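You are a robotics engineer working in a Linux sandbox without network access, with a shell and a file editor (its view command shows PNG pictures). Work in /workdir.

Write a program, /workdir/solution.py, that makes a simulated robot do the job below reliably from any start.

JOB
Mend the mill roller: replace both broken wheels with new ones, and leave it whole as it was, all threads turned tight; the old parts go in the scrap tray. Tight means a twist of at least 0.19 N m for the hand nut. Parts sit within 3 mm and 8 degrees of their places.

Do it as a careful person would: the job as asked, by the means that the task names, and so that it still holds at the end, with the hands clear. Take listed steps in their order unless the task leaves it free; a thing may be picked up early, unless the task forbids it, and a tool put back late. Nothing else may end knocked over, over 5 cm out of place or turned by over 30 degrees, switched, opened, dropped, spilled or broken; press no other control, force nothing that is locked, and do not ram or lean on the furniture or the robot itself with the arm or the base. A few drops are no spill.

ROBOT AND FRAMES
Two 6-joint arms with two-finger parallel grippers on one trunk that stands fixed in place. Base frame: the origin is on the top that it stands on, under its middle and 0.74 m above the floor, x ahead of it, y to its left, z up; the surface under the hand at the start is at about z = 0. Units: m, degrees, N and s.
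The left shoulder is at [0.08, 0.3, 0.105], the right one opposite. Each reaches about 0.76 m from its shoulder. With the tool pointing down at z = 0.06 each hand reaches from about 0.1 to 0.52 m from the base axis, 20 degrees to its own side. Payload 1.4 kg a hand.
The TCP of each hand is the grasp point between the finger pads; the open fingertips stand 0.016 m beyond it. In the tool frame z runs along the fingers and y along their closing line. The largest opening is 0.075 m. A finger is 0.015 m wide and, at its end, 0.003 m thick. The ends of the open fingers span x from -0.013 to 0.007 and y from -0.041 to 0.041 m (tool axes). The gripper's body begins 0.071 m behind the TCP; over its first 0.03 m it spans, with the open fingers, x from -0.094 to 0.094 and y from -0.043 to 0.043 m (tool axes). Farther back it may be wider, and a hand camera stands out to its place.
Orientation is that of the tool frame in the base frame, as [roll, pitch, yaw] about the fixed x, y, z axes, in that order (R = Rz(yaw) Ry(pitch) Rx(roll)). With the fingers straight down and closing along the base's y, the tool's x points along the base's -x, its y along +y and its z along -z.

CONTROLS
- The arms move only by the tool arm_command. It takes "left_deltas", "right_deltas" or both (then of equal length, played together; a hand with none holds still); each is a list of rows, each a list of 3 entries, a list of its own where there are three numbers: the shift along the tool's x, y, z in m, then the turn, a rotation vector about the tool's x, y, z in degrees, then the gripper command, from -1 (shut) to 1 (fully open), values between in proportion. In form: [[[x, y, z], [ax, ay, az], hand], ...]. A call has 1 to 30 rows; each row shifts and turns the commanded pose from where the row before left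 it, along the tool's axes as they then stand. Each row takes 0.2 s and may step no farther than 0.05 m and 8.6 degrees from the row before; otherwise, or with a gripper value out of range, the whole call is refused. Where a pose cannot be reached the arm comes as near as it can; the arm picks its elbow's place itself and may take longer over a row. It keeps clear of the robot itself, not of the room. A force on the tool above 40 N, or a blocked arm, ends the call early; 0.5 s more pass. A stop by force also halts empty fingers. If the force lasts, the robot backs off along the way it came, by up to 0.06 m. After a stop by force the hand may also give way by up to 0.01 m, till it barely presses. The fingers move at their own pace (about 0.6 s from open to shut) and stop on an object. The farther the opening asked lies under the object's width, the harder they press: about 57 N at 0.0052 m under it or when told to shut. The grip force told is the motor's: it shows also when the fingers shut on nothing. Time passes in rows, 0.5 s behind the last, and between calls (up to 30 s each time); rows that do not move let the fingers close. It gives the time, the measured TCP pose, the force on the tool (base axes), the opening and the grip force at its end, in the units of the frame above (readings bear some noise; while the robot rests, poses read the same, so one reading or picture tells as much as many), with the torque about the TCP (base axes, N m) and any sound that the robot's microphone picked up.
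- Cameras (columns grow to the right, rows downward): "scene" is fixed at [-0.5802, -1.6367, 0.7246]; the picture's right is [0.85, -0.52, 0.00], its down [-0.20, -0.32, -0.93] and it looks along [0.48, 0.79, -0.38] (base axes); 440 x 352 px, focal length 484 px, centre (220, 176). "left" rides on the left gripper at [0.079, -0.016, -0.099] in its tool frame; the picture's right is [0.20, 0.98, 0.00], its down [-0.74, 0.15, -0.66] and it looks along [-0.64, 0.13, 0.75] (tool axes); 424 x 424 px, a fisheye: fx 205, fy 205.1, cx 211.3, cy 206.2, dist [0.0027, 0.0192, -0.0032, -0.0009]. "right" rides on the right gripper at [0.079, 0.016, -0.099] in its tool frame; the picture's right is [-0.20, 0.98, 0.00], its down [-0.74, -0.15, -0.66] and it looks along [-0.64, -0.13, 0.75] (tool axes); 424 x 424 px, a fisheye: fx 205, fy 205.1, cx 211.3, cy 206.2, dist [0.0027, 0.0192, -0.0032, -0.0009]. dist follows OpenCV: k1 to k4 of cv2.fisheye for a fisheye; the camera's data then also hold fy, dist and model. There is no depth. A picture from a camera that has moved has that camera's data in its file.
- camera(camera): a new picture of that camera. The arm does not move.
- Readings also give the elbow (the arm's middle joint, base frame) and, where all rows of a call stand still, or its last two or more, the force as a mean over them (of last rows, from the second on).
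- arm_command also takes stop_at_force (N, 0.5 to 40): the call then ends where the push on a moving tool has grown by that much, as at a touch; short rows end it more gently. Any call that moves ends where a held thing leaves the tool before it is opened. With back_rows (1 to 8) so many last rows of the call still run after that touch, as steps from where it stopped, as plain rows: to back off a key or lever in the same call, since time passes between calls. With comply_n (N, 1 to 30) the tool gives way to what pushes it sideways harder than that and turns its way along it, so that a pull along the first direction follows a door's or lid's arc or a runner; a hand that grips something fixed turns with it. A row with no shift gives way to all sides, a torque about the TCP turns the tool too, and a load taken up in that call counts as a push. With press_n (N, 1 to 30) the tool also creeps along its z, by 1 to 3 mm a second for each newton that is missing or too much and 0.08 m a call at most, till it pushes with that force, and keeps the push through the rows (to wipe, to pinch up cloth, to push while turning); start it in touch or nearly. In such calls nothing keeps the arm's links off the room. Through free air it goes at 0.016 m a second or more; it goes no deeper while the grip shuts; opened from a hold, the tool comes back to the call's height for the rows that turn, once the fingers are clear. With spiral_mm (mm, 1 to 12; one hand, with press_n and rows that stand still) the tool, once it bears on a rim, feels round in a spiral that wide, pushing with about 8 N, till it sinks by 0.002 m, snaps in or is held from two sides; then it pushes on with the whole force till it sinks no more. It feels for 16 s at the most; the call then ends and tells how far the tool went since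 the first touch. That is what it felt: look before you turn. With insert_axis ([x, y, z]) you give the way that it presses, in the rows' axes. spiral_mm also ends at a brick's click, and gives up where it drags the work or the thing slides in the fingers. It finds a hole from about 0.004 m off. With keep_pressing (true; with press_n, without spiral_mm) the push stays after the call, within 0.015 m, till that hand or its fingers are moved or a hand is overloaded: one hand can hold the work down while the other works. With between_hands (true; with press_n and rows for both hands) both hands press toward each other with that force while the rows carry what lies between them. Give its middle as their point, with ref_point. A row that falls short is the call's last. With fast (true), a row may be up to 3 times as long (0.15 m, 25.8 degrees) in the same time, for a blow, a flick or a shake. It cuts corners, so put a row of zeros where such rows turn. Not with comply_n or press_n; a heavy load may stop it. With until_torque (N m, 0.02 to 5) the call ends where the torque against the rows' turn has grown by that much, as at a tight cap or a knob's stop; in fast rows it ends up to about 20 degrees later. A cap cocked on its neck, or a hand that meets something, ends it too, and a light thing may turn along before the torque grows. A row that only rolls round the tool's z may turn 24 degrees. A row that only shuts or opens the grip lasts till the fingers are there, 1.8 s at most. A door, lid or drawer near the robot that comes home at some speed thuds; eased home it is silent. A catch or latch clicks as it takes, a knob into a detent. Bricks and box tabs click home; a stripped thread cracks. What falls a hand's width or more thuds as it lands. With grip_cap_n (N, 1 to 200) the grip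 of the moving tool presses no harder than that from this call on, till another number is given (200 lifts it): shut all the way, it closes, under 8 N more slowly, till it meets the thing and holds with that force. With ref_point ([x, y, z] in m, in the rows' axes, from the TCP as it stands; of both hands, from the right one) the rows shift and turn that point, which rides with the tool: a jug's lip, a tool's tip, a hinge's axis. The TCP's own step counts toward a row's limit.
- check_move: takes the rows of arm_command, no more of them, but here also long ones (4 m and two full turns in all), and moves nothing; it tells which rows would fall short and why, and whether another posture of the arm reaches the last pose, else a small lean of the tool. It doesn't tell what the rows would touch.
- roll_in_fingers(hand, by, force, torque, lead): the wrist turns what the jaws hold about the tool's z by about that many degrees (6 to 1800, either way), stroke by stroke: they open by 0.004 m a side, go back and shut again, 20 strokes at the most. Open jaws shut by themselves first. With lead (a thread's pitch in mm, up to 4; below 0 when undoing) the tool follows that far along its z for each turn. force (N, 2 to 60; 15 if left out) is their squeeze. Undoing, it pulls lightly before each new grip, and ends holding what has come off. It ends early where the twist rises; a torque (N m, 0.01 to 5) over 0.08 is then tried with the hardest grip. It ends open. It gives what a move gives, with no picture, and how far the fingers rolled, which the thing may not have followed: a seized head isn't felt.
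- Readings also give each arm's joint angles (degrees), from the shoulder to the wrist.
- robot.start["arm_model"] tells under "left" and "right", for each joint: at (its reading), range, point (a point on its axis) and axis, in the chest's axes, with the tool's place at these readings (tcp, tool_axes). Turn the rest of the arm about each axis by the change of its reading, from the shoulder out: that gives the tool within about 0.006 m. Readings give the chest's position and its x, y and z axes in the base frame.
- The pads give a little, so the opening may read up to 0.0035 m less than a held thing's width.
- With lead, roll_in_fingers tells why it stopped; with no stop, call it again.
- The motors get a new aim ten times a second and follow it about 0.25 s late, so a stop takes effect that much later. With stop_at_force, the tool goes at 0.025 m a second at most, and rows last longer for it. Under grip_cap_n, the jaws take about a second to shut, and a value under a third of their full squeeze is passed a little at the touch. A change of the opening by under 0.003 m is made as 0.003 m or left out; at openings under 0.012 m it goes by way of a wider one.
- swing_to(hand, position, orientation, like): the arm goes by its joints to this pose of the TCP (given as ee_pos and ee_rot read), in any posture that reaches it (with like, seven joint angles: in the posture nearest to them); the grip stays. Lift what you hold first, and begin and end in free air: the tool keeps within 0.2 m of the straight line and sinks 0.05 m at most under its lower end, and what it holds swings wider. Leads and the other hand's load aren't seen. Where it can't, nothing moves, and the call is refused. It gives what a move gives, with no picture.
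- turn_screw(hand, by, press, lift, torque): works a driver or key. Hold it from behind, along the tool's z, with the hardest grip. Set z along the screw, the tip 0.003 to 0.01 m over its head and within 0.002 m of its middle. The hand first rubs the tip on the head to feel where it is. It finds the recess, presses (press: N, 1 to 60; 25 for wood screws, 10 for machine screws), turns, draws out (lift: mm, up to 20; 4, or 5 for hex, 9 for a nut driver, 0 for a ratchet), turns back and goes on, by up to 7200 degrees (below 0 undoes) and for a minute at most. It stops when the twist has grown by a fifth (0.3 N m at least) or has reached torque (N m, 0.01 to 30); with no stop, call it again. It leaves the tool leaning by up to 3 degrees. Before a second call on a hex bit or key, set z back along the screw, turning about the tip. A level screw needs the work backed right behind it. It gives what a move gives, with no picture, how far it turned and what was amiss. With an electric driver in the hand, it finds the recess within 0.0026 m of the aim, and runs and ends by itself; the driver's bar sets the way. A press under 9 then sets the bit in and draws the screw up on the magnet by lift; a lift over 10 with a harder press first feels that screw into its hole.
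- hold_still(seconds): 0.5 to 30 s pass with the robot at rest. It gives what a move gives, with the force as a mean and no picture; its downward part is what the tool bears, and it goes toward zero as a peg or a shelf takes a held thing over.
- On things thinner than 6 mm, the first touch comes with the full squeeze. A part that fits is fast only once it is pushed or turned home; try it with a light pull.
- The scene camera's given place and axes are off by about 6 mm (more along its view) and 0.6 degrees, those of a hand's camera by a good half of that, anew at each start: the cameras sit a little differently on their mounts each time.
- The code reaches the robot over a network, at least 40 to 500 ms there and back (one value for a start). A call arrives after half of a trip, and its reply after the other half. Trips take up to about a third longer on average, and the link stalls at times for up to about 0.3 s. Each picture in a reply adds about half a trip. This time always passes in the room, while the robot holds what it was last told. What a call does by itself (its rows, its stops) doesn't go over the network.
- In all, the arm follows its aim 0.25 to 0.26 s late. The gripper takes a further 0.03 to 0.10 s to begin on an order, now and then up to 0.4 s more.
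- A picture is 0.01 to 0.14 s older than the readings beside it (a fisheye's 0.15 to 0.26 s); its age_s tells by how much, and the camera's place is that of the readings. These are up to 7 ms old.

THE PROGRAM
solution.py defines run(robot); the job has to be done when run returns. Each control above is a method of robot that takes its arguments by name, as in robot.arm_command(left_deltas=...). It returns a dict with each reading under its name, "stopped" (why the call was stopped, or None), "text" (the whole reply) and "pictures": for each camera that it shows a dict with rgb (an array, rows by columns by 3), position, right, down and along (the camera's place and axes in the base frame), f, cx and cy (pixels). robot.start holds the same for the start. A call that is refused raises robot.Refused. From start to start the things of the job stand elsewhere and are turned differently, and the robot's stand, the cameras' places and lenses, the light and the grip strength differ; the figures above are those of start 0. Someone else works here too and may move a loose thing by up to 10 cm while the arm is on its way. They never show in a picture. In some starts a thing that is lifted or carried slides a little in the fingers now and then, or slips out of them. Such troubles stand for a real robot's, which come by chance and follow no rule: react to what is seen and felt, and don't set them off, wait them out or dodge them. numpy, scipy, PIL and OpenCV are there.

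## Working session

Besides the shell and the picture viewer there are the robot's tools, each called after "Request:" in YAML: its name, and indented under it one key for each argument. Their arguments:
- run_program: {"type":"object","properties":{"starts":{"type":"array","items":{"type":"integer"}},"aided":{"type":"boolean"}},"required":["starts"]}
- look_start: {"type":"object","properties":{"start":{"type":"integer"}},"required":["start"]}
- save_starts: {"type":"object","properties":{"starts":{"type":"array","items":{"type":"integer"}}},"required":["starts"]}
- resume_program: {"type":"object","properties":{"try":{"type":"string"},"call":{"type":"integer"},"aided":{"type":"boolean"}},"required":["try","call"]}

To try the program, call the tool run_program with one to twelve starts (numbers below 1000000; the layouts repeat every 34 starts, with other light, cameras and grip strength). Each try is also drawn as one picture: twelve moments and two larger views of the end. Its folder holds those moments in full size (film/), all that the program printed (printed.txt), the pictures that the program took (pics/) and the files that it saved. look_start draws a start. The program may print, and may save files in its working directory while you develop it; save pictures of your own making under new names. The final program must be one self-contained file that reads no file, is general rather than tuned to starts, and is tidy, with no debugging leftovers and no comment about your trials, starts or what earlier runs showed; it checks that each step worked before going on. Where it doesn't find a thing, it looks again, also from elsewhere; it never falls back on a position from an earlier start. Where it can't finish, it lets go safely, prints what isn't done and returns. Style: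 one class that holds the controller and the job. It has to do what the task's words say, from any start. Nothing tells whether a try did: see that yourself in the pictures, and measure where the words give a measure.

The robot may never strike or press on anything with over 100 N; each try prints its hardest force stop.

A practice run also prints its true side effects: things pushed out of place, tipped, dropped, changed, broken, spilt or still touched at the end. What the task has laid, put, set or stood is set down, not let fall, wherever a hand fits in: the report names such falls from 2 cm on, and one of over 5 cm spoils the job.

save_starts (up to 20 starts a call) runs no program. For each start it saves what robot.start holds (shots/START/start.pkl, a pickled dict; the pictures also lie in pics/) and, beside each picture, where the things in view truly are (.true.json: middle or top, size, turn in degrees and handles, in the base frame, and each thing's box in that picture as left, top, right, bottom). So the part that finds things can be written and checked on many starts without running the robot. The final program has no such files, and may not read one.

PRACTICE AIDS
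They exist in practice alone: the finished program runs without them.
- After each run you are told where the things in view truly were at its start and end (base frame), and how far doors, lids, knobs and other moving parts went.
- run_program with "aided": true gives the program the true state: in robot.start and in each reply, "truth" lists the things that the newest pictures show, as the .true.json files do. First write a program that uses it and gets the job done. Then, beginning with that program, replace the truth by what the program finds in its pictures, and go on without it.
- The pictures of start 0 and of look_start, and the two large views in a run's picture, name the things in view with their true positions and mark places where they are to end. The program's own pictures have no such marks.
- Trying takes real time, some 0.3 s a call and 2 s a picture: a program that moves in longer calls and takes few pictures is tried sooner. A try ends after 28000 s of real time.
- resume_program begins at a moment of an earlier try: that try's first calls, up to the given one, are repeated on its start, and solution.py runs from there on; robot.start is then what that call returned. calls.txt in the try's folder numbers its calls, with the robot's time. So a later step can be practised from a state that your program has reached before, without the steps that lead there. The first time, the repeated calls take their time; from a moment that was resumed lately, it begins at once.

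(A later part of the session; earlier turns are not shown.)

```bash
cd /workdir && ls && cat mk.sh && wc -l src/* && cat src/a_geometry.py src/b_edges.py
```

```text
__pycache__
dev
mk.sh
pics
runs
shots
solution.py
src
start0
summ.py
#!/bin/bash
cd /workdir; cat src/*.py dev/harness.py "$@" > solution.py; python3 -m py_compile solution.py
  206 src/a_geometry.py
  202 src/b_edges.py
  126 src/c_models.py
   78 src/cc_colours.py
   67 src/cd_calibration.py
  112 src/d_space.py
  198 src/e_motion.py
  117 src/f_seeing.py
  386 src/g_job.py
 1492 total
"""Mend the mill roller: take it apart, scrap the two broken wheels, build it up with new ones.

The arms' readings are some millimetres and degrees off, so each arm is calibrated against what
its hand camera sees, and every grasp and insertion is aimed by fitting part outlines to pictures.
Lengths are in metres and angles in degrees; a pose is a pair (position, rotation matrix).
"""
import heapq
import itertools
import math
from types import SimpleNamespace

import cv2
import numpy as np
from scipy import ndimage
from scipy.spatial.transform import Rotation

MM = 1e-3
UP = np.array([0.0, 0.0, 1.0])
STILL = (np.zeros(3), np.zeros(3))

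# The robot.
HANDS = ("left", "right")
INWARD = {"left": -1, "right": 1}
FOOT = {"left": np.array([0.06, 0.3, 0.0]), "right": np.array([0.06, -0.3, 0.0])}
SHOULDER = np.array([0.02, 0.0, 0.105])
UPPER_ARM = np.array([0.0, 0.0, 0.264])
FOREARM = np.array([0.245, 0.0, 0.06])
WRIST = np.array([0.0, 0.0, -0.074])
HAND = np.array([-0.044, 0.0, -0.1663])
HAND_WEIGHT = np.array([-0.044, 0.0, -0.075])
JOINT_YIELD = np.array([1.5, 2.9, 5.0, 20.0])
POINT_DOWN = np.diag([-1.0, 1.0, -1.0])
JOINT_MIN = np.array([-148.0, -88.0, 2.0, -88.0, 2.0, -118.0])
JOINT_MAX = np.array([173.0, 118.0, 175.0, 88.0, 178.0, 118.0])
FULL_GAP = 0.075
TIP = 0.016
FINGER = MM * np.array([[-56.3, 3.0, -40.0], [-6.4, 0.1, 16.0], [6.3, 0.5, 16.0],
                        [6.1, 3.2, 16.0], [6.2, 7.9, -11.0], [6.0, 24.9, -51.4]])
# An arm's errors: six joint zeros, the foot's shift (mm) and tilt, the camera's shift (mm) and turn,
# and how much more than JOINT_YIELD the four loaded joints give.
ERROR_SPREAD = np.r_[0.3, 1.5, 1.5, 2.5, 2.0, 3.0, 1, 1, 3, 1.0, 1.5, 4, 3, 5, [0.25] * 3, [0.25] * 4]
MOUNT = slice(11, 17)


# ---------------------------------------------------------------- poses and arm kinematics

def turn(vector):
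    return Rotation.from_rotvec(vector, degrees=True).as_matrix()


def turn_vector(rotation):
    return Rotation.from_matrix(rotation).as_rotvec(degrees=True)


def about_x(angle):
    c, s = math.cos(math.radians(angle)), math.sin(math.radians(angle))
    return np.array([[1, 0, 0], [0, c, -s], [0, s, c]])


def about_y(angle):
    c, s = math.cos(math.radians(angle)), math.sin(math.radians(angle))
    return np.array([[c, 0, s], [0, 1, 0], [-s, 0, c]])


def about_z(angle):
    c, s = math.cos(math.radians(angle)), math.sin(math.radians(angle))
    return np.array([[c, -s, 0], [s, c, 0], [0, 0, 1]])


def wrap(angle, period=360.0):
    return (angle + period / 2) % period - period / 2


def bearing(vector):
    return math.degrees(math.atan2(vector[1], vector[0]))


def compose(a, b):
    return a[0] + a[1] @ b[0], a[1] @ b[1]


def invert(a):
    return -a[1].T @ a[0], a[1].T


def shifted(pose, shift):
    return pose[0] + shift, pose[1]


def nudged(pose, x):
    """The pose moved by x[:3] (mm) and turned by x[3:], both along its own axes."""
    return compose(pose, (MM * x[:3], turn(x[3:])))


def level_pose(point, yaw=0.0, height=0.0):
    return np.array([point[0], point[1], height]), about_z(yaw)


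def yaw_of(pose):
    return bearing(pose[1][:, 0])


def levelled(pose, height=None):
    return level_pose(pose[0], yaw_of(pose), pose[0][2] if height is None else height)


def tilt_of(pose):
    return math.degrees(math.acos(np.clip(pose[1][2, 2], -1, 1)))


def heading_of(tool):
    return bearing(tool[1][:, 1]) - 90


def attitude(heading, lean):
    """Fingers down, leaning toward the heading; they close level and across it."""
    return about_z(heading) @ about_y(-lean) @ POINT_DOWN


def arm_chain(hand, q):
    """Shoulder, elbow, wrist and the tool's pose for six joint angles."""
    side = INWARD[hand]
    frame = about_z(side * q[0])
    shoulder = FOOT[hand] + frame @ SHOULDER
    elbow = shoulder + frame @ about_y(q[1]) @ UPPER_ARM
    wrist = elbow + frame @ about_y(q[1] + q[2] - 90) @ FOREARM
    frame = frame @ about_y(q[1] + q[2] + q[3] - 180)
    palm = frame @ about_x(-side * (q[4] - 90)) @ about_z(-side * q[5])
    return shoulder, elbow, wrist, (wrist + frame @ WRIST + palm @ HAND, palm @ POINT_DOWN)


def joint_angles(hand, pose):
    """The elbow-up joint angles for a tool pose, or None beyond the arm's length."""
    side = INWARD[hand]
    palm = pose[1] @ POINT_DOWN
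    centre = pose[0] - palm @ HAND - FOOT[hand]
    swing = bearing(centre)
    pitch, sway, roll = Rotation.from_matrix(about_z(-swing) @ palm).as_euler("YXZ", degrees=True)
    x, _, z = about_z(-swing) @ centre - about_y(pitch) @ WRIST - SHOULDER
    upper, fore = UPPER_ARM[2], np.linalg.norm(FOREARM)
    cosine = (x * x + z * z - upper ** 2 - fore ** 2) / (2 * upper * fore)
    if abs(cosine) > 1:
        return None
    bend = math.acos(cosine)
    lift = math.degrees(math.atan2(x, z) - math.atan2(fore * math.sin(bend), upper + fore * cosine))
    elbow = math.degrees(bend + math.atan2(FOREARM[2], FOREARM[0]))
    return np.array([side * swing, lift, elbow, pitch + 180 - lift - elbow, 90 - side * sway, -side * roll])


def joint_margin(q):
    """Degrees left to the nearest joint limit."""
    return -math.inf if q is None else min((q - JOINT_MIN).min(), (JOINT_MAX - q).min())


def foot_error(hand, error):
    tilt = about_x(error[9]) @ about_y(error[10])
    return FOOT[hand] - tilt @ FOOT[hand] + MM * error[6:9], tilt


def joint_errors(hand, q, error):
    """True minus read joint angles: the zeros are off, and the joints yield to the arm's weight."""
    shoulder, elbow, wrist, (tcp, axes) = arm_chain(hand, q)
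    outward, sideways, _ = about_z(INWARD[hand] * q[0]).T
    palm = tcp + axes @ HAND_WEIGHT
    loads = np.array([(palm + 0.6 * wrist + elbow - 2.6 * shoulder) @ outward,
                      (palm + 0.6 * wrist - 1.6 * elbow) @ outward,
                      (palm - wrist) @ outward, (palm - wrist) @ sideways * INWARD[hand]])
    return error[:6] + np.r_[0, JOINT_YIELD * (1 + error[17:21]) * loads, 0]


def true_tool(hand, q, error):
    return compose(foot_error(hand, error), arm_chain(hand, q + joint_errors(hand, q, error))[3])


def motor_angles(hand, pose, error):
    """The joint readings at which the tool truly has this pose, or None."""
    q = joint_angles(hand, compose(invert(foot_error(hand, error)), pose))
    return None if q is None else q - joint_errors(hand, q - joint_errors(hand, q, error), error)


def azimuth(hand, point):
    return bearing(point - FOOT[hand])


def sweep(hand, start, goal, stride):
    """The poses after start on the way to goal; azimuth, reach and attitude change evenly."""
    first, last = azimuth(hand, start[0]), azimuth(hand, goal[0])
    a, b = swung(start, FOOT[hand], -first), swung(goal, FOOT[hand], -last)
    spin = turn_vector(a[1].T @ b[1])
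    length = math.hypot(np.linalg.norm(b[0] - a[0]), math.radians(last - first) * (max(a[0][0], b[0][0]) - FOOT[hand][0]))
    angle = np.linalg.norm(a[1] @ spin + (last - first) * UP)
    count = max(1, math.ceil(max(length / stride, angle / 7.5)))
    return [swung((a[0] + share * (b[0] - a[0]), a[1] @ turn(share * spin)), FOOT[hand], first + share * (last - first))
            for share in np.arange(1, count + 1) / count]


def apart(a, b):
    """Distance and angle between two poses."""
    return np.linalg.norm(a[0] - b[0]), np.linalg.norm(turn_vector(a[1].T @ b[1]))


def swung(pose, centre, angle):
    """The pose turned about the vertical through centre."""
    return centre + about_z(angle) @ (pose[0] - centre), about_z(angle) @ pose[1]


# ---------------------------------------------------------------- pictures and edge fitting

def camera_pose(picture):
    axes = np.stack([picture["right"], picture["down"], picture["along"]], 1)
    return np.array(picture["position"]), Rotation.from_matrix(axes).as_matrix()


def true_mount(view, error):
    return nudged(view.mount, np.r_[view.mount[1].T @ error[11:14], error[14:17]])


def true_camera(view, error):
    return compose(true_tool(view.hand, view.q, error), true_mount(view, error))


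def project(view, points):
    """Pixels of points given in the camera's axes."""
    radius = np.hypot(points[..., 0], points[..., 1]) + 1e-12
    angle = np.minimum(np.arctan2(radius, points[..., 2]), 1.4)
    bent = angle * np.polyval([*view.dist[::-1], 1.0], angle * angle)
    return view.centre + view.focal * points[..., :2] * (bent / radius)[..., None]


def pixels(view, camera, points):
    return project(view, (points - camera[0]) @ camera[1])


def sight_lines(view, camera, uv):
    offset = (np.asarray(uv, float) - view.centre) / view.focal
    bent = np.linalg.norm(offset, axis=-1, keepdims=True) + 1e-12
    angle = bent
    for _ in range(8):
        angle = bent / np.polyval([*view.dist[::-1], 1.0], angle * angle)
    return np.concatenate([offset / bent * np.sin(angle), np.cos(angle)], -1) @ camera[1].T


def on_level(view, camera, uv, height):
    ray = sight_lines(view, camera, uv)
    return camera[0] + ray * ((height - camera[0][2]) / np.minimum(ray[..., 2:], -1e-6))


def all_pixels(view):
    return grid(np.arange(view.rgb.shape[0]), np.arange(view.rgb.shape[1]))[:, ::-1].reshape(*view.rgb.shape[:2], 2)


def lens_mask(view):
    uv = all_pixels(view)
    size = np.array(view.rgb.shape[1::-1])
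    return (np.linalg.norm(uv - size / 2, axis=-1) < 0.525 * size[0]) & ((uv > 3) & (uv < size - 4)).all(-1)


def open_mask(view, error):
    """The pixels that show the room and not the hand."""
    mount = true_mount(view, error)
    rays = sight_lines(view, mount, all_pixels(view)[::4, ::4])
    hand = np.kron(rays[..., 2] < -0.6 * rays[..., 0], np.ones((4, 4))).astype(np.uint8)
    corners = np.concatenate([FINGER, FINGER * [1, 0, 1], MM * np.array([[-75, 0, -60], [6, 27, -60]])])
    for side in (-1, 1):
        uv = pixels(view, mount, (corners + [0, view.gap / 2, 0]) * [1, side, 1])
        cv2.fillConvexPoly(hand, cv2.convexHull(np.rint(uv).astype(np.int32)), 1)
    return lens_mask(view) & (cv2.dilate(hand, np.ones((5, 5), np.uint8)) == 0)


def sample(image, uv):
    height, width = image.shape[:2]
    u, v = np.clip(uv[..., 0], 0, width - 1.001), np.clip(uv[..., 1], 0, height - 1.001)
    column, row = u.astype(int), v.astype(int)
    a, b = (u - column)[..., None], (v - row)[..., None]
    return ((image[row, column] * (1 - a) + image[row, column + 1] * a) * (1 - b)
            + (image[row + 1, column] * (1 - a) + image[row + 1, column + 1] * a) * b)


def within(mask, uv):
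    column, row = np.rint(uv[..., 0]).astype(int), np.rint(uv[..., 1]).astype(int)
    inside = (column >= 0) & (row >= 0) & (column < mask.shape[1]) & (row < mask.shape[0])
    return inside & mask[row * inside, column * inside]


def edges(points, tangents, contrast, keep=True, tag=""):
    """Edge samples. Outside is to the right of the tangent as the camera sees it; contrast is
    the colour change expected from inside to outside, or zeros for any change."""
    points = np.asarray(points, float)
    keep = np.broadcast_to(keep, len(points))
    return SimpleNamespace(points=points[keep], tangents=np.broadcast_to(tangents, points.shape)[keep],
                           contrast=np.broadcast_to(contrast, points.shape)[keep],
                           tags=np.full(keep.sum(), tag, object))


def joined(*groups):
    return SimpleNamespace(**{name: np.concatenate([getattr(group, name) for group in groups])
                              for name in ("points", "tangents", "contrast", "tags")})


def edge_pixels(view, camera, outline):
    """Where the edge samples lie in the picture, and their outward normals there."""
    uv = pixels(view, camera, outline.points)
    along = pixels(view, camera, outline.points + 1e-4 * outline.tangents) - uv
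    along /= np.linalg.norm(along, axis=1, keepdims=True) + 1e-12
    return uv, along[:, ::-1] * [-1, 1]


def edge_strengths(view, uv, normals, contrast, steps):
    """How strongly the colour changes as expected, at each step along each normal."""
    across = normals[:, ::-1] * [1, -1]
    spots = (uv[:, None, None] + steps[None, :, None, None] * normals[:, None, None]
             + np.array([-0.7, 0, 0.7])[None, None, :, None] * across[:, None, None])
    profile = sample(view.rgb, spots).mean(2)
    slope = 2 * ndimage.gaussian_filter1d(profile, 1.2, axis=1, order=1)
    signed = (slope * contrast[:, None]).sum(-1)
    strength = np.where(contrast.any(1)[:, None], signed, np.linalg.norm(slope, axis=-1))
    return strength / (profile.mean((1, 2))[:, None] + 20)


def match_edges(view, camera, outline, reach, usable):
    """Finds each edge sample in the picture, within reach pixels of where it is expected."""
    uv, normals = edge_pixels(view, camera, outline)
    shown = within(usable, uv)
    uv, normals = uv[shown], normals[shown]
    steps = np.arange(-reach - 2, reach + 2.01, 0.5)
    strength = edge_strengths(view, uv, normals, outline.contrast[shown], steps)
    score = strength * np.exp(-0.5 * (steps / reach) ** 2)
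    score[:, :4] = score[:, -4:] = -1
    rows, best = np.arange(len(uv)), score.argmax(1)
    before, peak, after = strength[rows, best - 1], strength[rows, best], strength[rows, best + 1]
    offset = 0.5 * (before - after) / np.minimum(before - 2 * peak + after, -1e-9)
    found = (np.abs(offset) <= 1) & (peak > 0.025)
    return SimpleNamespace(points=outline.points[shown], normals=normals, tags=outline.tags[shown],
                           uv=uv + (steps[best] + 0.5 * np.clip(offset, -1, 1))[:, None] * normals,
                           weights=found * np.clip(peak / 0.08, 0, 1))


def misfit(view, camera, match):
    return ((pixels(view, camera, match.points) - match.uv) * match.normals).sum(1)


def fit_edges(sights, x, spread, reaches, prior=None):
    """Adjusts x so that model outlines fall on the pictures' edges.

    A sight is (view, camera, outline, usable): camera(x) is the camera's pose in the model's
    frame, outline(eye) the edges seen from there, usable the pixels that may show them.
    """
    x, spread = np.array(x, float), np.asarray(spread, float)
    prior = x.copy() if prior is None else prior
    for reach in reaches:
        matches = [match_edges(view, camera(x), outline(camera(x)[0]), reach, usable)
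                   for view, camera, outline, usable in sights]
        trust = np.concatenate([match.weights for match in matches])

        def misfits(y):
            return np.concatenate([misfit(view, camera(y), match)
                                   for (view, camera, _, _), match in zip(sights, matches)])

        errors = misfits(x)
        slopes = np.stack([misfits(x + step) - errors for step in 0.01 * np.diag(spread)], 1) / 0.01
        step = np.zeros(len(x))
        for scale in (0.6 * reach, 0.4 * reach, 0.25 * reach, 0.2 * reach):
            weights = trust / (1 + ((errors + slopes @ step) / scale) ** 2) / 0.5 ** 2
            stiffness = slopes.T @ (weights[:, None] * slopes) + np.eye(len(x))
            step = -np.linalg.solve(stiffness, slopes.T @ (weights * errors) + (x - prior) / spread)
        x += step * spread
    errors = misfits(x)
    good = (np.abs(errors) < 0.7) & (trust > 0)
    tags = np.concatenate([match.tags for match in matches])
    return SimpleNamespace(x=x, good=int(good.sum()), share=good.sum() / max(len(good), 1),
                           shares={tag: good[tags == tag].mean() for tag in set(tags)},
                           spread=spread * np.sqrt(np.diag(np.linalg.inv(stiffness))), matches=matches)


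def fit_pose(view, camera, outline, pose, spread, usable, reaches=(3, 2, 2)):
    """Refines the pose of one thing in one picture."""
    fit = fit_edges([(view, lambda x: compose(invert(nudged(pose, x)), camera), outline, usable)],
                    np.zeros(6), spread, reaches)
    fit.pose = nudged(pose, fit.x)
    return fit


def search_pose(view, camera, outline, pose, shifts, turns, usable, blur=1.2):
    """Of all these turns about the thing's z and shifts, the pose whose outline fits best."""
    smooth = cv2.GaussianBlur(view.rgb.astype(np.float32), (0, 0), blur)
    level = smooth.mean(2, keepdims=True) + 20
    slopes = np.dstack([np.gradient(smooth, axis=1) / level, np.gradient(smooth, axis=0) / level])
    results = []
    for angle in turns:
        turned = pose[0], pose[1] @ about_z(angle)
        local = compose(invert(turned), camera)
        model = outline(local[0])
        normals = edge_pixels(view, local, model)[1]
        uv = pixels(view, local, model.points[None] + shifts[:, None])
        found = sample(slopes, uv)
        slope = found[..., :3] * normals[:, :1] + found[..., 3:] * normals[:, 1:]
        strength = np.where(model.contrast.any(1), (slope * model.contrast).sum(-1), np.linalg.norm(slope, axis=-1))
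        scores = (np.clip(strength / 0.15, -1, 1) * within(usable, uv)).mean(1)
        results.append((scores.max(), shifted(turned, turned[1] @ shifts[scores.argmax()])))
    return max(results, key=lambda result: result[0])[1]


def grid(*axes):
    return np.stack(np.meshgrid(*axes, indexing="ij"), -1).reshape(-1, len(axes))


def around(span, step):
    return step * np.arange(-round(span / step), round(span / step) + 1)
```

```bash
cd /workdir && cat src/c_models.py src/cc_colours.py src/cd_calibration.py
```

```text
# ---------------------------------------------------------------- outlines of the things

BRIGHTER = np.array([0.65, 0.6, 0.3])
LESS_GREEN = np.array([1.0, -0.7, 0.0])
LESS_BLUE = np.array([0.6, 0.2, -0.8])
LESS_PALE = np.array([0.1, -0.2, -0.95])
LESS_YELLOW = np.array([-0.3, -0.45, 0.85])
ANY_CHANGE = np.zeros(3)

PLATE = (0.07, 0.055, 0.012)
FLANGE = (0.036, 0.016)
BORE = 0.0167
NUT_SEAT = 0.1485
ROLLER_TOP = 0.176
SHAFT_TOP = 0.148
STUD_TOP = 0.158
PITCH = 0.0015
TRAY = (0.08, 0.06, 0.03)
TRAY_FLOOR = 0.004
WHEEL = SimpleNamespace(height=0.017, disc=0.0073, hub=0.0158,
                        tooth=[(21.2, -19.9), (27.0, -7.1), (28.9, -0.6), (29.0, 5.5), (21.2, 9.3)])
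SPACER = SimpleNamespace(height=0.0094, radius=0.0147)
GEAR = SimpleNamespace(height=0.0147, disc=0.0091, tooth=[(25.6, -4.5), (28.1, -1.4), (28.2, 2.7), (25.7, 6.0)])
NUT = SimpleNamespace(mean_radius=0.0212, wave=0.00267, lobes=(0.0157, 0.0261))


def ring(radius, count):
    angles = np.linspace(0, 2 * np.pi, count, endpoint=False)
    radial = np.stack([np.cos(angles), np.sin(angles), 0 * angles], 1)
    return radius * radial, np.cross(UP, radial)


def polyline(corners, counts, margin=0.1):
    """Points and tangents along the stretches between consecutive corners."""
    points, tangents = [], []
    for a, b, count in zip(corners[:-1], corners[1:], counts):
        shares = np.linspace(margin, 1 - margin, count) if count > 1 else np.full(count, 0.5)
        points.append(a + shares[:, None] * (b - a))
        tangents.append(np.tile((b - a) / np.linalg.norm(b - a), (count, 1)))
    return np.concatenate(points), np.concatenate(tangents)


def rectangle(half_x, half_y, count, margin=0.1):
    corners = np.array([[1, -1, 0], [1, 1, 0], [-1, 1, 0], [-1, -1, 0], [1, -1, 0]]) * [half_x, half_y, 0]
    return polyline(corners, [count] * 4, margin)


def facing(eye, points, tangents):
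    """Whether the wall under a counter-clockwise contour is turned toward the eye."""
    return ((eye - points) * np.cross(tangents, UP)).sum(1) > 0


def silhouette(eye, points, tangents, bottom, top):
    """The outline of an upright prism: its foot where it faces the eye, else its top."""
    return points + np.where(facing(eye, points, tangents), bottom, top)[:, None] * UP


def behind(eye, points, radius, bottom, top, centre=(0.0, 0.0)):
    """Whether an upright cylinder stands between the eye and each point."""
    start, way = points[:, :2] - centre, eye - points
    rise = np.where(np.abs(way[:, 2]) < 1e-6, 1e-6, way[:, 2])
    ends = np.sort(np.clip((np.array([[bottom], [top]]) - points[:, 2]) / rise, 0, 1), axis=0)
    nearest = np.clip(-(start * way[:, :2]).sum(1) / ((way[:, :2] ** 2).sum(1) + 1e-12), *ends)
    return (ends[1] > ends[0]) & (np.linalg.norm(start + nearest[:, None] * way[:, :2], axis=1) < radius)


def finger_outline(eye):
    groups = []
    for side in (-1, 1):
        points, tangents = polyline((FINGER + [0, FULL_GAP / 2, 0]) * [1, side, 1], (16, 2, 1, 7, 12))
        groups.append(edges(points, -side * tangents, BRIGHTER, points[:, 2] > -0.032 - (points[:, 0] > 0)))
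    return joined(*groups)


def stand_outline(eye, pile_top=ROLLER_TOP):
    """The base plate and the green flange on it."""
    points, tangents = rectangle(*PLATE[:2], 24, 0.04)
    points = silhouette(eye, points, tangents, 0, PLATE[2])
    plate = edges(points, tangents, BRIGHTER, ~behind(eye, points, 0.031, 0.02, pile_top), "plate")
    points, tangents = ring(FLANGE[0], 48)
    points = silhouette(eye, points, tangents, PLATE[2], FLANGE[1])
    return joined(plate, edges(points, tangents, LESS_GREEN, ~behind(eye, points, 0.031, 0.02, pile_top), "flange"))


def nut_outline(eye):
    """The five-lobed knob, with its foot at the origin and a lobe along x."""
    angles = np.linspace(0, 2 * np.pi, 80, endpoint=False)
    points = ring(1.0, 80)[0] * (NUT.mean_radius + NUT.wave * np.cos(5 * angles))[:, None]
    tangents = np.roll(points, -1, 0) - np.roll(points, 1, 0)
    tangents /= np.linalg.norm(tangents, axis=1, keepdims=True)
    on_near_side = ((eye - points)[:, :2] * points[:, :2]).sum(1) > 0
    return edges(silhouette(eye, points, tangents, *NUT.lobes), tangents, LESS_BLUE,
                 facing(eye, points, tangents) == on_near_side, "nut")


def toothed(tooth, count, samples):
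    """The contour of count teeth, each given by its corners as (radius in mm, angle)."""
    corners = [about_z(angle + 360 * k / count)[:, 0] * radius * MM for k in range(count) for radius, angle in tooth]
    return polyline(np.array(corners + corners[:1]), samples * count, 0.25)


def bore_outline(height, contrast):
    points, tangents = rectangle(BORE / 2, BORE / 2, 7, 0.15)
    return edges(points + height * UP, -tangents, contrast, tag="bore")


def wheel_outline(eye, contrast=LESS_PALE):
    """The top faces of a crusher wheel; its shiny sides take the colour of the table."""
    points, tangents = toothed(WHEEL.tooth, 8, [2, 2, 1, 3, 3])
    points = points + WHEEL.disc * UP
    teeth = edges(points, tangents, contrast, ~behind(eye, points, WHEEL.hub + MM, 0, WHEEL.height), "rim")
    return joined(teeth, bore_outline(WHEEL.height, contrast))


def spacer_outline(eye):
    points, tangents = ring(SPACER.radius, 48)
    return joined(edges(silhouette(eye, points, tangents, 0, SPACER.height), tangents, LESS_YELLOW, tag="rim"),
                  bore_outline(SPACER.height, LESS_YELLOW))


def gear_outline(eye):
    points, tangents = toothed(GEAR.tooth, 20, [1, 1, 1, 1])
    on_near_side = ((eye - points)[:, :2] * points[:, :2]).sum(1) > 0
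    outer = facing(eye, points, tangents) == on_near_side
    return joined(edges(silhouette(eye, points, tangents, 0, GEAR.disc), tangents, BRIGHTER, outer, "rim"),
                  bore_outline(GEAR.height, LESS_BLUE))


# ---------------------------------------------------------------- colours and kinds of parts

def log_colours(view):
    """Per pixel the logarithms of red/green, blue/green and green."""
    rgb = cv2.GaussianBlur(view.rgb.astype(np.float32), (0, 0), 0.8) + 8
    return np.log(np.dstack([rgb[..., 0] / rgb[..., 1], rgb[..., 2] / rgb[..., 1], rgb[..., 1]]))


def wood_colour(views, error):
    """The colour of the table top, which fills most of what the camera sees steeply below it."""
    seen = np.concatenate([
        log_colours(view)[lens_mask(view) & (sight_lines(view, true_camera(view, error), all_pixels(view))[..., 2] < -0.7)]
        for view in views])
    colour = np.array([0.2, -0.37])
    for tolerance in (0.35, 0.2, 0.1):
        near = np.linalg.norm(seen[:, :2] - colour, axis=1) < tolerance
        colour = np.median(seen[near, :2], axis=0) if near.any() else colour
    return colour


def tints(view, wood):
    """The picture's colours relative to the table top's."""
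    tint = log_colours(view) - [*wood, 0]
    table = lens_mask(view) & (np.abs(tint[..., :2]) < 0.06).all(-1)
    return tint - [0, 0, np.median(tint[table, 2]) if table.any() else 5.0]


def is_table(tint):
    red, blue, bright = np.moveaxis(tint, -1, 0)
    return (blue < 0.11) & (red - blue - 0.2 * np.maximum(bright, -0.3) < 0.19) & (red > -0.25)


def is_blue(tint):
    return tint[..., 1] - tint[..., 0] > 0.85


def is_red(tint):
    return tint[..., 0] > 0.4


def is_silver(tint):
    return (tint[..., 1] > 0.13) & (tint[..., 0] < 0.03) & (tint[..., 2] > -0.55) & ~is_blue(tint)


def is_yellow(tint):
    return (tint[..., 1] < -0.3) & (tint[..., 0] < 0.1)


def is_black(tint):
    return (tint[..., 2] < -0.6) & (tint[..., 1] > 0.1) & (tint[..., 0] < 0.05) & ~is_blue(tint)


def is_rusty(tint):
    return (tint[..., 0] > 0.12) & (tint[..., 2] < -0.4) & (tint[..., 1] < 0.12)


def new_kind(name, outline, colour, period, radius, height, width, grip):
    """period: its symmetry; width: where it is held; grip: the fingertips' height above its foot."""
    return SimpleNamespace(**locals())


NEW_WHEEL = new_kind("new wheel", wheel_outline, is_silver, 90, 0.029, 0.017, 0.0305, 0.0098)
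OLD_WHEEL = new_kind("broken wheel", lambda eye: wheel_outline(eye, BRIGHTER), is_rusty, 90, 0.029, 0.017, 0.0305, 0.0098)
RING = new_kind("spacer", spacer_outline, is_yellow, 90, 0.015, 0.0098, 0.0285, 0.003)
DRIVE_GEAR = new_kind("gear", gear_outline, is_black, 90, 0.0285, 0.015, 0.0552, 0.0025)
HAND_NUT = new_kind("hand nut", nut_outline, is_blue, 72, 0.024, 0.0275, 0.0473, 0.003)
# The parts that come off, from the top down, with the height of each one's seat.
PILE = ((HAND_NUT, NUT_SEAT), (DRIVE_GEAR, 0.133), (RING, 0.123), (OLD_WHEEL, 0.1065), (RING, 0.0965), (OLD_WHEEL, 0.08))


def grasp(kind, pose, heading, lean):
    """The tool pose that holds a part standing at this pose; the nut's widest place isn't its middle."""
    axes = attitude(heading, lean)
    ahead = 0.005 * math.cos(math.radians(5 * (heading - yaw_of(pose)))) - 0.002 if kind is HAND_NUT else 0.0
    tips = pose[0] + about_z(heading) @ [ahead, 0, kind.grip + FINGER[2, 0] * math.sin(math.radians(lean))]
    return tips - TIP * axes[:, 2], axes


# ---------------------------------------------------------------- calibration

def seated_nuts(view, error):
    """Yields the poses of knobs that are seen at the height of the roller's hand nut."""
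    camera, usable = true_camera(view, error), open_mask(view, error)
    blue = usable & is_blue(tints(view, wood_colour([view], error)))
    for contour in cv2.findContours(blue.astype(np.uint8), cv2.RETR_EXTERNAL, cv2.CHAIN_APPROX_NONE)[0]:
        rim = on_level(view, camera, contour[:, 0], NUT_SEAT + 0.022)
        middle, radius = cv2.minEnclosingCircle((rim[:, :2] / MM).astype(np.float32))
        if 16 < radius < 45 and len(rim) > 40:
            for height in (0, -0.02, 0.02):
                start = on_level(view, camera, pixels(view, camera, np.r_[MM * np.array(middle), NUT_SEAT + 0.022]),
                                 NUT_SEAT + 0.022 + height)
                pose = search_pose(view, camera, nut_outline, level_pose(start, 0, NUT_SEAT + height),
                                   MM * grid(around(9, 1.5), around(9, 1.5), around(7, 7)), around(36, 6), usable)
                fit = fit_pose(view, camera, nut_outline, pose, [5, 5, 10, 2, 2, 5], usable)
                if fit.share > 0.6 and fit.good > 25:
                    yield fit.pose
                    break


def mount_error(views):
    """How the camera truly sits, from the open fingers, which stand alike in all the views."""
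    view = SimpleNamespace(**{**vars(views[0]), "rgb": np.median([view.rgb for view in views], axis=0)})
    shifts = MM * grid(around(9, 1), around(9, 1), around(18, 3))
    seen = search_pose(view, view.mount, finger_outline, level_pose((0, 0)), shifts, [0], lens_mask(view))
    sight = (view, lambda x: true_mount(view, x), finger_outline, lens_mask(view))
    error = 0 * ERROR_SPREAD
    error[11:14] = -seen[0] / MM
    return fit_edges([sight], error, ERROR_SPREAD, (3, 2, 2), 0 * error).x, sight


def calibration(views):
    """The arm's errors and the poses of the roller and its nut, or None if the views don't bear them out."""
    error, finger_sight = mount_error(views)
    nut = next(seated_nuts(views[0], error), None)
    if nut is None:
        return None
    masks = [open_mask(view, error) for view in views]
    shifts = MM * grid(around(24, 4), around(24, 4), around(12, 12))
    stand = search_pose(views[0], true_camera(views[0], error), stand_outline, level_pose(nut[0]), shifts,
                        around(88, 4), masks[0], blur=2)

    def stand_at(x):
        return nudged(levelled(stand, 0.0), np.r_[x[21:24], 0, 0, x[24]])

    def nut_at(x):
        return compose(stand_at(x), (MM * x[25:28] + NUT_SEAT * UP, about_z(x[28])))

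    def sights(place, outline, count):
        return [(view, lambda x, view=view: compose(invert(place(x)), true_camera(view, x)), outline, mask)
                for view, mask in zip(views[:count], masks)]

    x = np.r_[error, 0, 0, stand[0][2] / MM, np.zeros(5)]
    offset = compose(invert(nut_at(x)), nut)
    x[25:] = *(offset[0] / MM), yaw_of(offset)
    prior = np.r_[np.zeros(28), x[28]]
    spread = np.r_[ERROR_SPREAD, 50, 50, 0.1, 10, 0.1, 0.1, 0.1, 10]
    for count, reaches in ((1, (6, 5, 3)), (4, (8, 6, 4)), (len(views), (8, 5, 3, 2))):
        fit = fit_edges([finger_sight, *sights(stand_at, stand_outline, count), *sights(nut_at, nut_outline, count)],
                        x, spread, reaches, prior)
        x = fit.x
    if min(fit.shares.get(tag, 0) for tag in ("plate", "flange", "nut")) < 0.6:
        return None
    return x[:21], levelled(stand_at(x), 0.0), levelled(nut_at(x), NUT_SEAT)
```

```bash
cd /workdir && cat src/d_space.py src/e_motion.py
```

```text
# ---------------------------------------------------------------- the chart of the table top

CELL = 0.004
REACH = 0.68


def new_chart(centre):
    """What was last seen at each cell of the table's plane, and from where."""
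    side = around(REACH, CELL)
    cells = (grid(side, side, [0.0]) + centre).reshape(len(side), len(side), 3)
    return SimpleNamespace(cells=cells, tint=0 * cells, eyes=cells + UP, seen=np.zeros(cells.shape[:2], bool))


def chart_value(chart, layer, points):
    index = np.rint((points[..., :2] - chart.cells[0, 0, :2]) / CELL).astype(int).clip(0, len(layer) - 1)
    return layer[index[..., 0], index[..., 1]]


def lifted_cells(chart, where, height):
    """Where the things that were seen at these cells lie, if they are this high."""
    cells, eyes = chart.cells[where], chart.eyes[where]
    return cells + (eyes - cells) * height / eyes[..., 2:]


def disc(radius):
    return (np.linalg.norm(grid(*[around(radius, CELL)] * 2), axis=1) <= radius).reshape(-1, len(around(radius, CELL)))


def note_view(chart, view, wood, hiders):
    """Enters a picture; hiders are the upright cylinders (centre, radius, bottom, top) in the way."""
    eye = view.camera[0]
    shown = np.linalg.norm(chart.cells - eye, axis=-1) < 2.5 * eye[2]
    shown[shown] = within(view.usable, pixels(view, view.camera, chart.cells[shown]))
    for centre, *size in hiders:
        shown[shown] = ~behind(eye, chart.cells[shown], *size, centre[:2])
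    chart.tint[shown] = sample(tints(view, wood), pixels(view, view.camera, chart.cells[shown]))
    chart.eyes[shown] = eye
    chart.seen |= shown


def update_distances(chart, known):
    """Each cell's distance from anything but bare table, and from big things that aren't known."""
    other = ndimage.binary_opening(chart.seen & ~is_table(chart.tint), np.ones((2, 2)))
    chart.bare = CELL * ndimage.distance_transform_edt(chart.seen & ~other)
    strange = other & ~known & ~is_red(chart.tint)
    core = CELL * ndimage.distance_transform_edt(strange) > 0.04
    big = ndimage.binary_dilation(core, np.ones((3, 3)), 18, strange)
    chart.open = CELL * ndimage.distance_transform_edt(~big) if big.any() else np.ones(big.shape)


def patches(chart, kind, known):
    """The places where the chart shows a lone patch of this part's colour and size, the likeliest first."""
    counted = chart.seen & ~known
    inner, outer = disc(kind.radius), disc(kind.radius + 0.034)
    outer &= np.pad(~disc(kind.radius + 0.018), (len(outer) - len(disc(kind.radius + 0.018))) // 2, constant_values=True)

    def share(mask, kernel, least):
        hits, total = (cv2.filter2D(layer.astype(np.float32), -1, kernel.astype(np.float32))
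                       for layer in (counted & mask, counted))
        return hits / np.maximum(total, least * kernel.sum())

    background = share(is_table(chart.tint) | is_red(chart.tint), outer, 0.3)
    score = cv2.GaussianBlur(share(kind.colour(chart.tint), inner, 0.7) + background - 1, (0, 0), 1)
    peaks = (score == ndimage.maximum_filter(score, 13)) & (score > 0.25) & (chart.open > 0)
    return list(lifted_cells(chart, peaks, 0.6 * kind.height)[np.argsort(-score[peaks])])


def tray_pose(chart):
    labels, count = ndimage.label(ndimage.binary_opening(chart.seen & is_red(chart.tint), np.ones((2, 2))))
    for label in range(1, count + 1):
        if (labels == label).sum() * CELL ** 2 > 0.01:
            foot, rim = (cv2.convexHull((lifted_cells(chart, labels == label, height)[:, :2] / MM).astype(np.float32))
                         for height in (0, TRAY[2]))
            middle, size, yaw = cv2.minAreaRect(cv2.intersectConvexConvex(foot, rim)[1])
            if np.abs(MM * np.sort(size)[::-1] - 2 * np.array(TRAY[:2])).max() < 0.02:
                return level_pose(MM * np.array(middle), yaw + 90 * (size[0] < size[1]))
    return None


# ---------------------------------------------------------------- room for the arm

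# Spheres (x, y, z, radius in mm, tool axes) that cover a shut finger and the rest of the hand.
FINGER_SPHERES = MM * np.array([[4, 2, 14, 2], [-4, 2, 14, 2], [2, 3, 2, 4], [-14, 2, 2, 3], [0, 4, -12, 6],
                                [-26, 3, -12, 4], [-2, 8, -28, 8], [-38, 4, -26, 5], [-4, 14, -48, 11],
                                [-28, 8, -48, 11], [-50, 4, -44, 8], [-4, 14, -64, 11]])
BODY_SPHERES = MM * np.array([*([x, y, -86, 15] for x in (-79, -50, -20, 10, 35) for y in (-28, 0, 28)),
                              [-44, 0, -125, 45], [-44, 0, -170, 45], [45, 0, -125, 20]])
CAMERA_RADIUS = 0.022
LINK_RADIUS = 0.04
# How far an unknown thing may overhang its foot, by height; none stands higher than the last one.
OVERHANG = ((0.0, 0.14, 0.16, 0.2, 0.27, 0.3), (0.0, 0.07, 0.07, 0.0, 0.0, -0.1))


def block(pose, radius, top, half=(0.0, 0.0)):
    """An upright box with rounded corners that stands on the table."""
    return [*pose[0][:2], *pose[1][:2, 0], *half, radius, top]


def block_distances(points, blocks):
    """The distance of each point from the nearest of the blocks."""
    x, y, cosine, sine, half_x, half_y, radius, top = np.array(blocks).T
    dx, dy = points[:, :1] - x, points[:, 1:2] - y
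    aside = np.hypot(np.maximum(np.abs(cosine * dx + sine * dy) - half_x, 0),
                     np.maximum(np.abs(cosine * dy - sine * dx) - half_y, 0)) - radius
    above = points[:, 2:] - top
    return np.where((aside > 0) & (above > 0), np.hypot(aside, above), np.maximum(aside, above)).min(1)


POLE = [block(level_pose((0, 0)), 0.052, 0.06), block(level_pose((0, 0)), 0.045, 0.11),
        block(level_pose((-0.07, 0)), 0.025, 1.0, (0.065, 0))]


# ---------------------------------------------------------------- the controller and the job

LEANS = (10, 15, 20, 25, 30, 35)
HOVER = STUD_TOP + 0.012
REGRASP = 30
GRIP_FORCE = 40
NUT_FORCE = 30
NUT_OPENING = 0.062
TIGHT = 0.45


class RollerRepair:
    """Does the job with one arm (self.hand), which it drives in true poses.

    A step that went wrong but can be tried again raises InterruptedError, one that can't RuntimeError.
    """

    def __init__(self, robot):
        self.robot = robot
        self.readings = robot.start
        self.arms = {}
        for self.hand in HANDS:
            mount = compose(invert(self.reading()), camera_pose(robot.start["pictures"][self.hand]))
            self.arms[self.hand] = SimpleNamespace(gap=FULL_GAP, mount=mount, error=0 * ERROR_SPREAD)
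        self.roller = self.tray = self.chart = self.wood = self.held = None
        self.parts = []

    # ------------------------------------------------------------ motion

    @property
    def arm(self):
        return self.arms[self.hand]

    def read(self, name):
        return np.array(self.readings[f"{self.hand}_{name}"])

    def reading(self):
        return self.read("ee_pos"), Rotation.from_euler("xyz", self.read("ee_rot"), degrees=True).as_matrix()

    def tool(self):
        """The tool's true pose, as far as the calibration knows it."""
        return true_tool(self.hand, joint_angles(self.hand, self.reading()), self.arm.error)

    def motor_pose(self, pose):
        """What the readings show when the tool truly has this pose."""
        q = motor_angles(self.hand, pose, self.arm.error)
        if q is None:
            raise InterruptedError("a pose is out of reach")
        return arm_chain(self.hand, q)[3]

    def rows(self, steps):
        grip = float(np.clip(2 * self.arm.gap / FULL_GAP - 1, -1, 1))
        return [[list(map(float, shift)), list(map(float, spin)), grip] for shift, spin in steps]

    def send(self, steps, **options):
        """Plays (shift, turn) steps with the present opening; tells why they were stopped, if so."""
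        rows = self.rows(steps)
        for first in range(0, len(rows), 30):
            self.readings = self.robot.arm_command(**{f"{self.hand}_deltas": rows[first:first + 30]}, **options)
            if self.held and self.read("finger_gap") < 0.024:
                self.held.pose, name, self.held = None, self.held.kind.name, None
                raise InterruptedError(f"the {name} slipped out of the fingers")
            if self.readings["stopped"]:
                return self.readings["stopped"]
        return None

    def steps(self, poses, stride=0.03):
        corners = [self.tool(), *poses]
        path = [self.reading()] + [self.motor_pose(pose) for start, goal in zip(corners, poses)
                                   for pose in sweep(self.hand, start, goal, stride)]
        moves = [compose(invert(before), after) for before, after in zip(path, path[1:])]
        return [(shift, turn_vector(spin)) for shift, spin in moves]

    def move(self, *poses, stride=0.03, rest=0):
        """Moves through the poses, then stands still for rest rows."""
        stopped = self.send(self.steps(poses, stride) + [STILL] * rest)
        if stopped:
            raise InterruptedError(stopped)

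    def rise(self, height, **options):
        self.move(shifted(self.tool(), height * UP), **options)

    def settle(self, pose, tolerance=0.5 * MM, tries=3):
        """Takes out what friction and sag leave between the tool and the pose."""
        for _ in range(tries):
            distance, angle = apart(self.tool(), pose)
            if distance < tolerance and angle < tolerance / MM:
                break
            self.move(pose, rest=1)

    def press(self, force, rows=8, **options):
        """Creeps straight down until the tool bears on something with this force."""
        way = compose(invert(self.reading()), self.motor_pose(shifted(self.tool(), -0.02 * UP)))[0]
        self.send([STILL] * rows, press_n=force, insert_axis=(way / np.linalg.norm(way)).tolist(), **options)

    def fingers(self, gap, force=200):
        self.arm.gap = min(gap, FULL_GAP)
        self.send([STILL] * 2, grip_cap_n=force)
        return float(self.read("finger_gap"))

    def perch(self, direction, radius, height, roll=0, least_lean=15):
        """A pose in the air, given round the arm's foot, that leans as little as the wrist allows."""
        for lean in range(least_lean, 50, 2):
            pose = (FOOT[self.hand] + about_z(direction) @ [radius, 0, height],
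                    about_z(direction) @ about_y(-lean) @ about_z(roll) @ POINT_DOWN)
            if joint_margin(motor_angles(self.hand, pose, self.arm.error)) > 4:
                break
        return pose

    # ------------------------------------------------------------ keeping clear

    def flat_blocks(self):
        return POLE + [block(self.roller, 0.003, PLATE[2], PLATE[:2]),
                       *(block(level_pose(FOOT[hand]), 0.012, 0.005, (0.036, 0.1)) for hand in HANDS)]

    def blocks(self, spare=()):
        """The known obstacles, without the parts, roller or tray that are to be touched."""
        def counts(thing):
            return not any(thing is other for other in spare)

        blocks = self.flat_blocks() + [block(level_pose(FOOT[hand]), *((0.05, 0.15) if hand == self.hand else (0.08, 1.0)))
                                       for hand in HANDS]
        if counts(self.roller):
            blocks += [block(self.roller, 0.012, STUD_TOP), block(self.roller, 0.029, PILE[-1][1])]
        if self.tray is not None and counts(self.tray):
            blocks.append(block(self.tray, 0, TRAY[2], TRAY[:2]))
        return blocks + [block(part.pose, part.kind.radius, part.pose[0][2] + part.kind.height) for part in self.parts
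                         if part.pose is not None and part is not self.held and counts(part)
                         and (counts(self.roller) or not self.is_mounted(part))]

    def is_mounted(self, part):
        return (part is not self.held and part.pose is not None
                and np.linalg.norm((part.pose[0] - self.roller[0])[:2]) < 0.005)

    def risk(self, pose, blocks, gap=None):
        """Grows as the arm comes near its joint limits, known obstacles or big unknown things."""
        q = motor_angles(self.hand, pose, self.arm.error)
        margin = joint_margin(q)
        if margin < 1:
            return math.inf
        shoulder, elbow, wrist, _ = arm_chain(self.hand, q)
        finger = FINGER_SPHERES + [0, (self.read("finger_gap") if gap is None else gap) / 2, 0, 0]
        spheres = [[*self.arm.mount[0], CAMERA_RADIUS], *BODY_SPHERES, *finger, *finger * [1, -1, 1, 1]]
        if self.held:
            points = ring(self.held.kind.radius - 0.004, 8)[0] + 0.004 * UP
            spheres += [[*self.held.hold[0] + self.held.hold[1] @ point, 0.004] for point in points]
        spheres = np.array(spheres)
        links = np.concatenate([np.linspace(shoulder, elbow, 5)[3:], np.linspace(elbow, wrist, 4)[1:]])
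        points = np.concatenate([pose[0] + spheres[:, :3] @ pose[1].T, links])
        radii = np.r_[spheres[:, 3], [LINK_RADIUS] * len(links)]
        upper_arm = np.linspace(shoulder, elbow, 14)
        known = min((block_distances(points, blocks) - radii).min(), points[0, 2] - CAMERA_RADIUS,
                    np.linalg.norm(upper_arm - points[0], axis=1).min() - CAMERA_RADIUS - 0.03)
        unknown = (chart_value(self.chart, self.chart.open, points) - radii
                   - np.interp(points[:, 2] - radii / 2, *OVERHANG)).min()
        return (max(0, 8 - margin) ** 2 / 16 + max(0, 2.5 - known / 0.01) ** 2 + 1000 * (known < 0)
                + max(0, 1 - unknown / 0.02) ** 2)

    def travel(self, goal, rest=2):
        """Goes to the goal by the quickest of the safe ways over a few poses above both ends."""
        nodes, blocks = [self.tool(), goal], self.blocks()
        for pose in nodes[:2]:
            direction, radius = azimuth(self.hand, pose[0]), np.linalg.norm((pose[0] - FOOT[self.hand])[:2])
            nodes += [shifted(pose, rise * UP) for rise in (0.05, 0.215 - pose[0][2]) if rise > 0.02]
            nodes += [self.perch(direction, reach, height)
                      for reach in (0.17, 0.3, min(radius, 0.42)) for height in (0.13, 0.235)]
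        nodes = nodes[:2] + [pose for pose in nodes[2:] if self.risk(pose, blocks) < 1000]

        def least(a, b):
            distance, angle = apart(nodes[a], nodes[b])
            return max(distance / 0.03, angle / 7.5)

        queue, done = [(0.0, 0.0, True, [0])], set()
        while queue:
            _, cost, checked, path = heapq.heappop(queue)
            if path[-1] in done:
                continue
            if not checked:
                poses = sweep(self.hand, nodes[path[-2]], nodes[path[-1]], 0.02)
                cost += sum(0.67 + self.risk(pose, blocks) for pose in poses) + 0.5
                if cost < math.inf:
                    heapq.heappush(queue, (cost + least(path[-1], 1), cost, True, path))
            elif path[-1] == 1:
                return self.move(*(nodes[index] for index in path[1:]), rest=rest)
            else:
                done.add(path[-1])
                for index in set(range(len(nodes))) - done:
                    heapq.heappush(queue, (cost + least(path[-1], index) + least(index, 1), cost, False, path + [index]))
        raise InterruptedError("no way leads to a pose")

    def strain(self, pose, blocks, gap, lift):
        """How bad a place to work at this is, with the way up from it."""
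        roll = wrap(heading_of(pose) - azimuth(self.hand, pose[0]))
        if abs(roll) > 115:
            return math.inf
        return (roll / 40) ** 2 + sum(self.risk(shifted(pose, rise * UP), blocks, gap) for rise in (0, lift))
```

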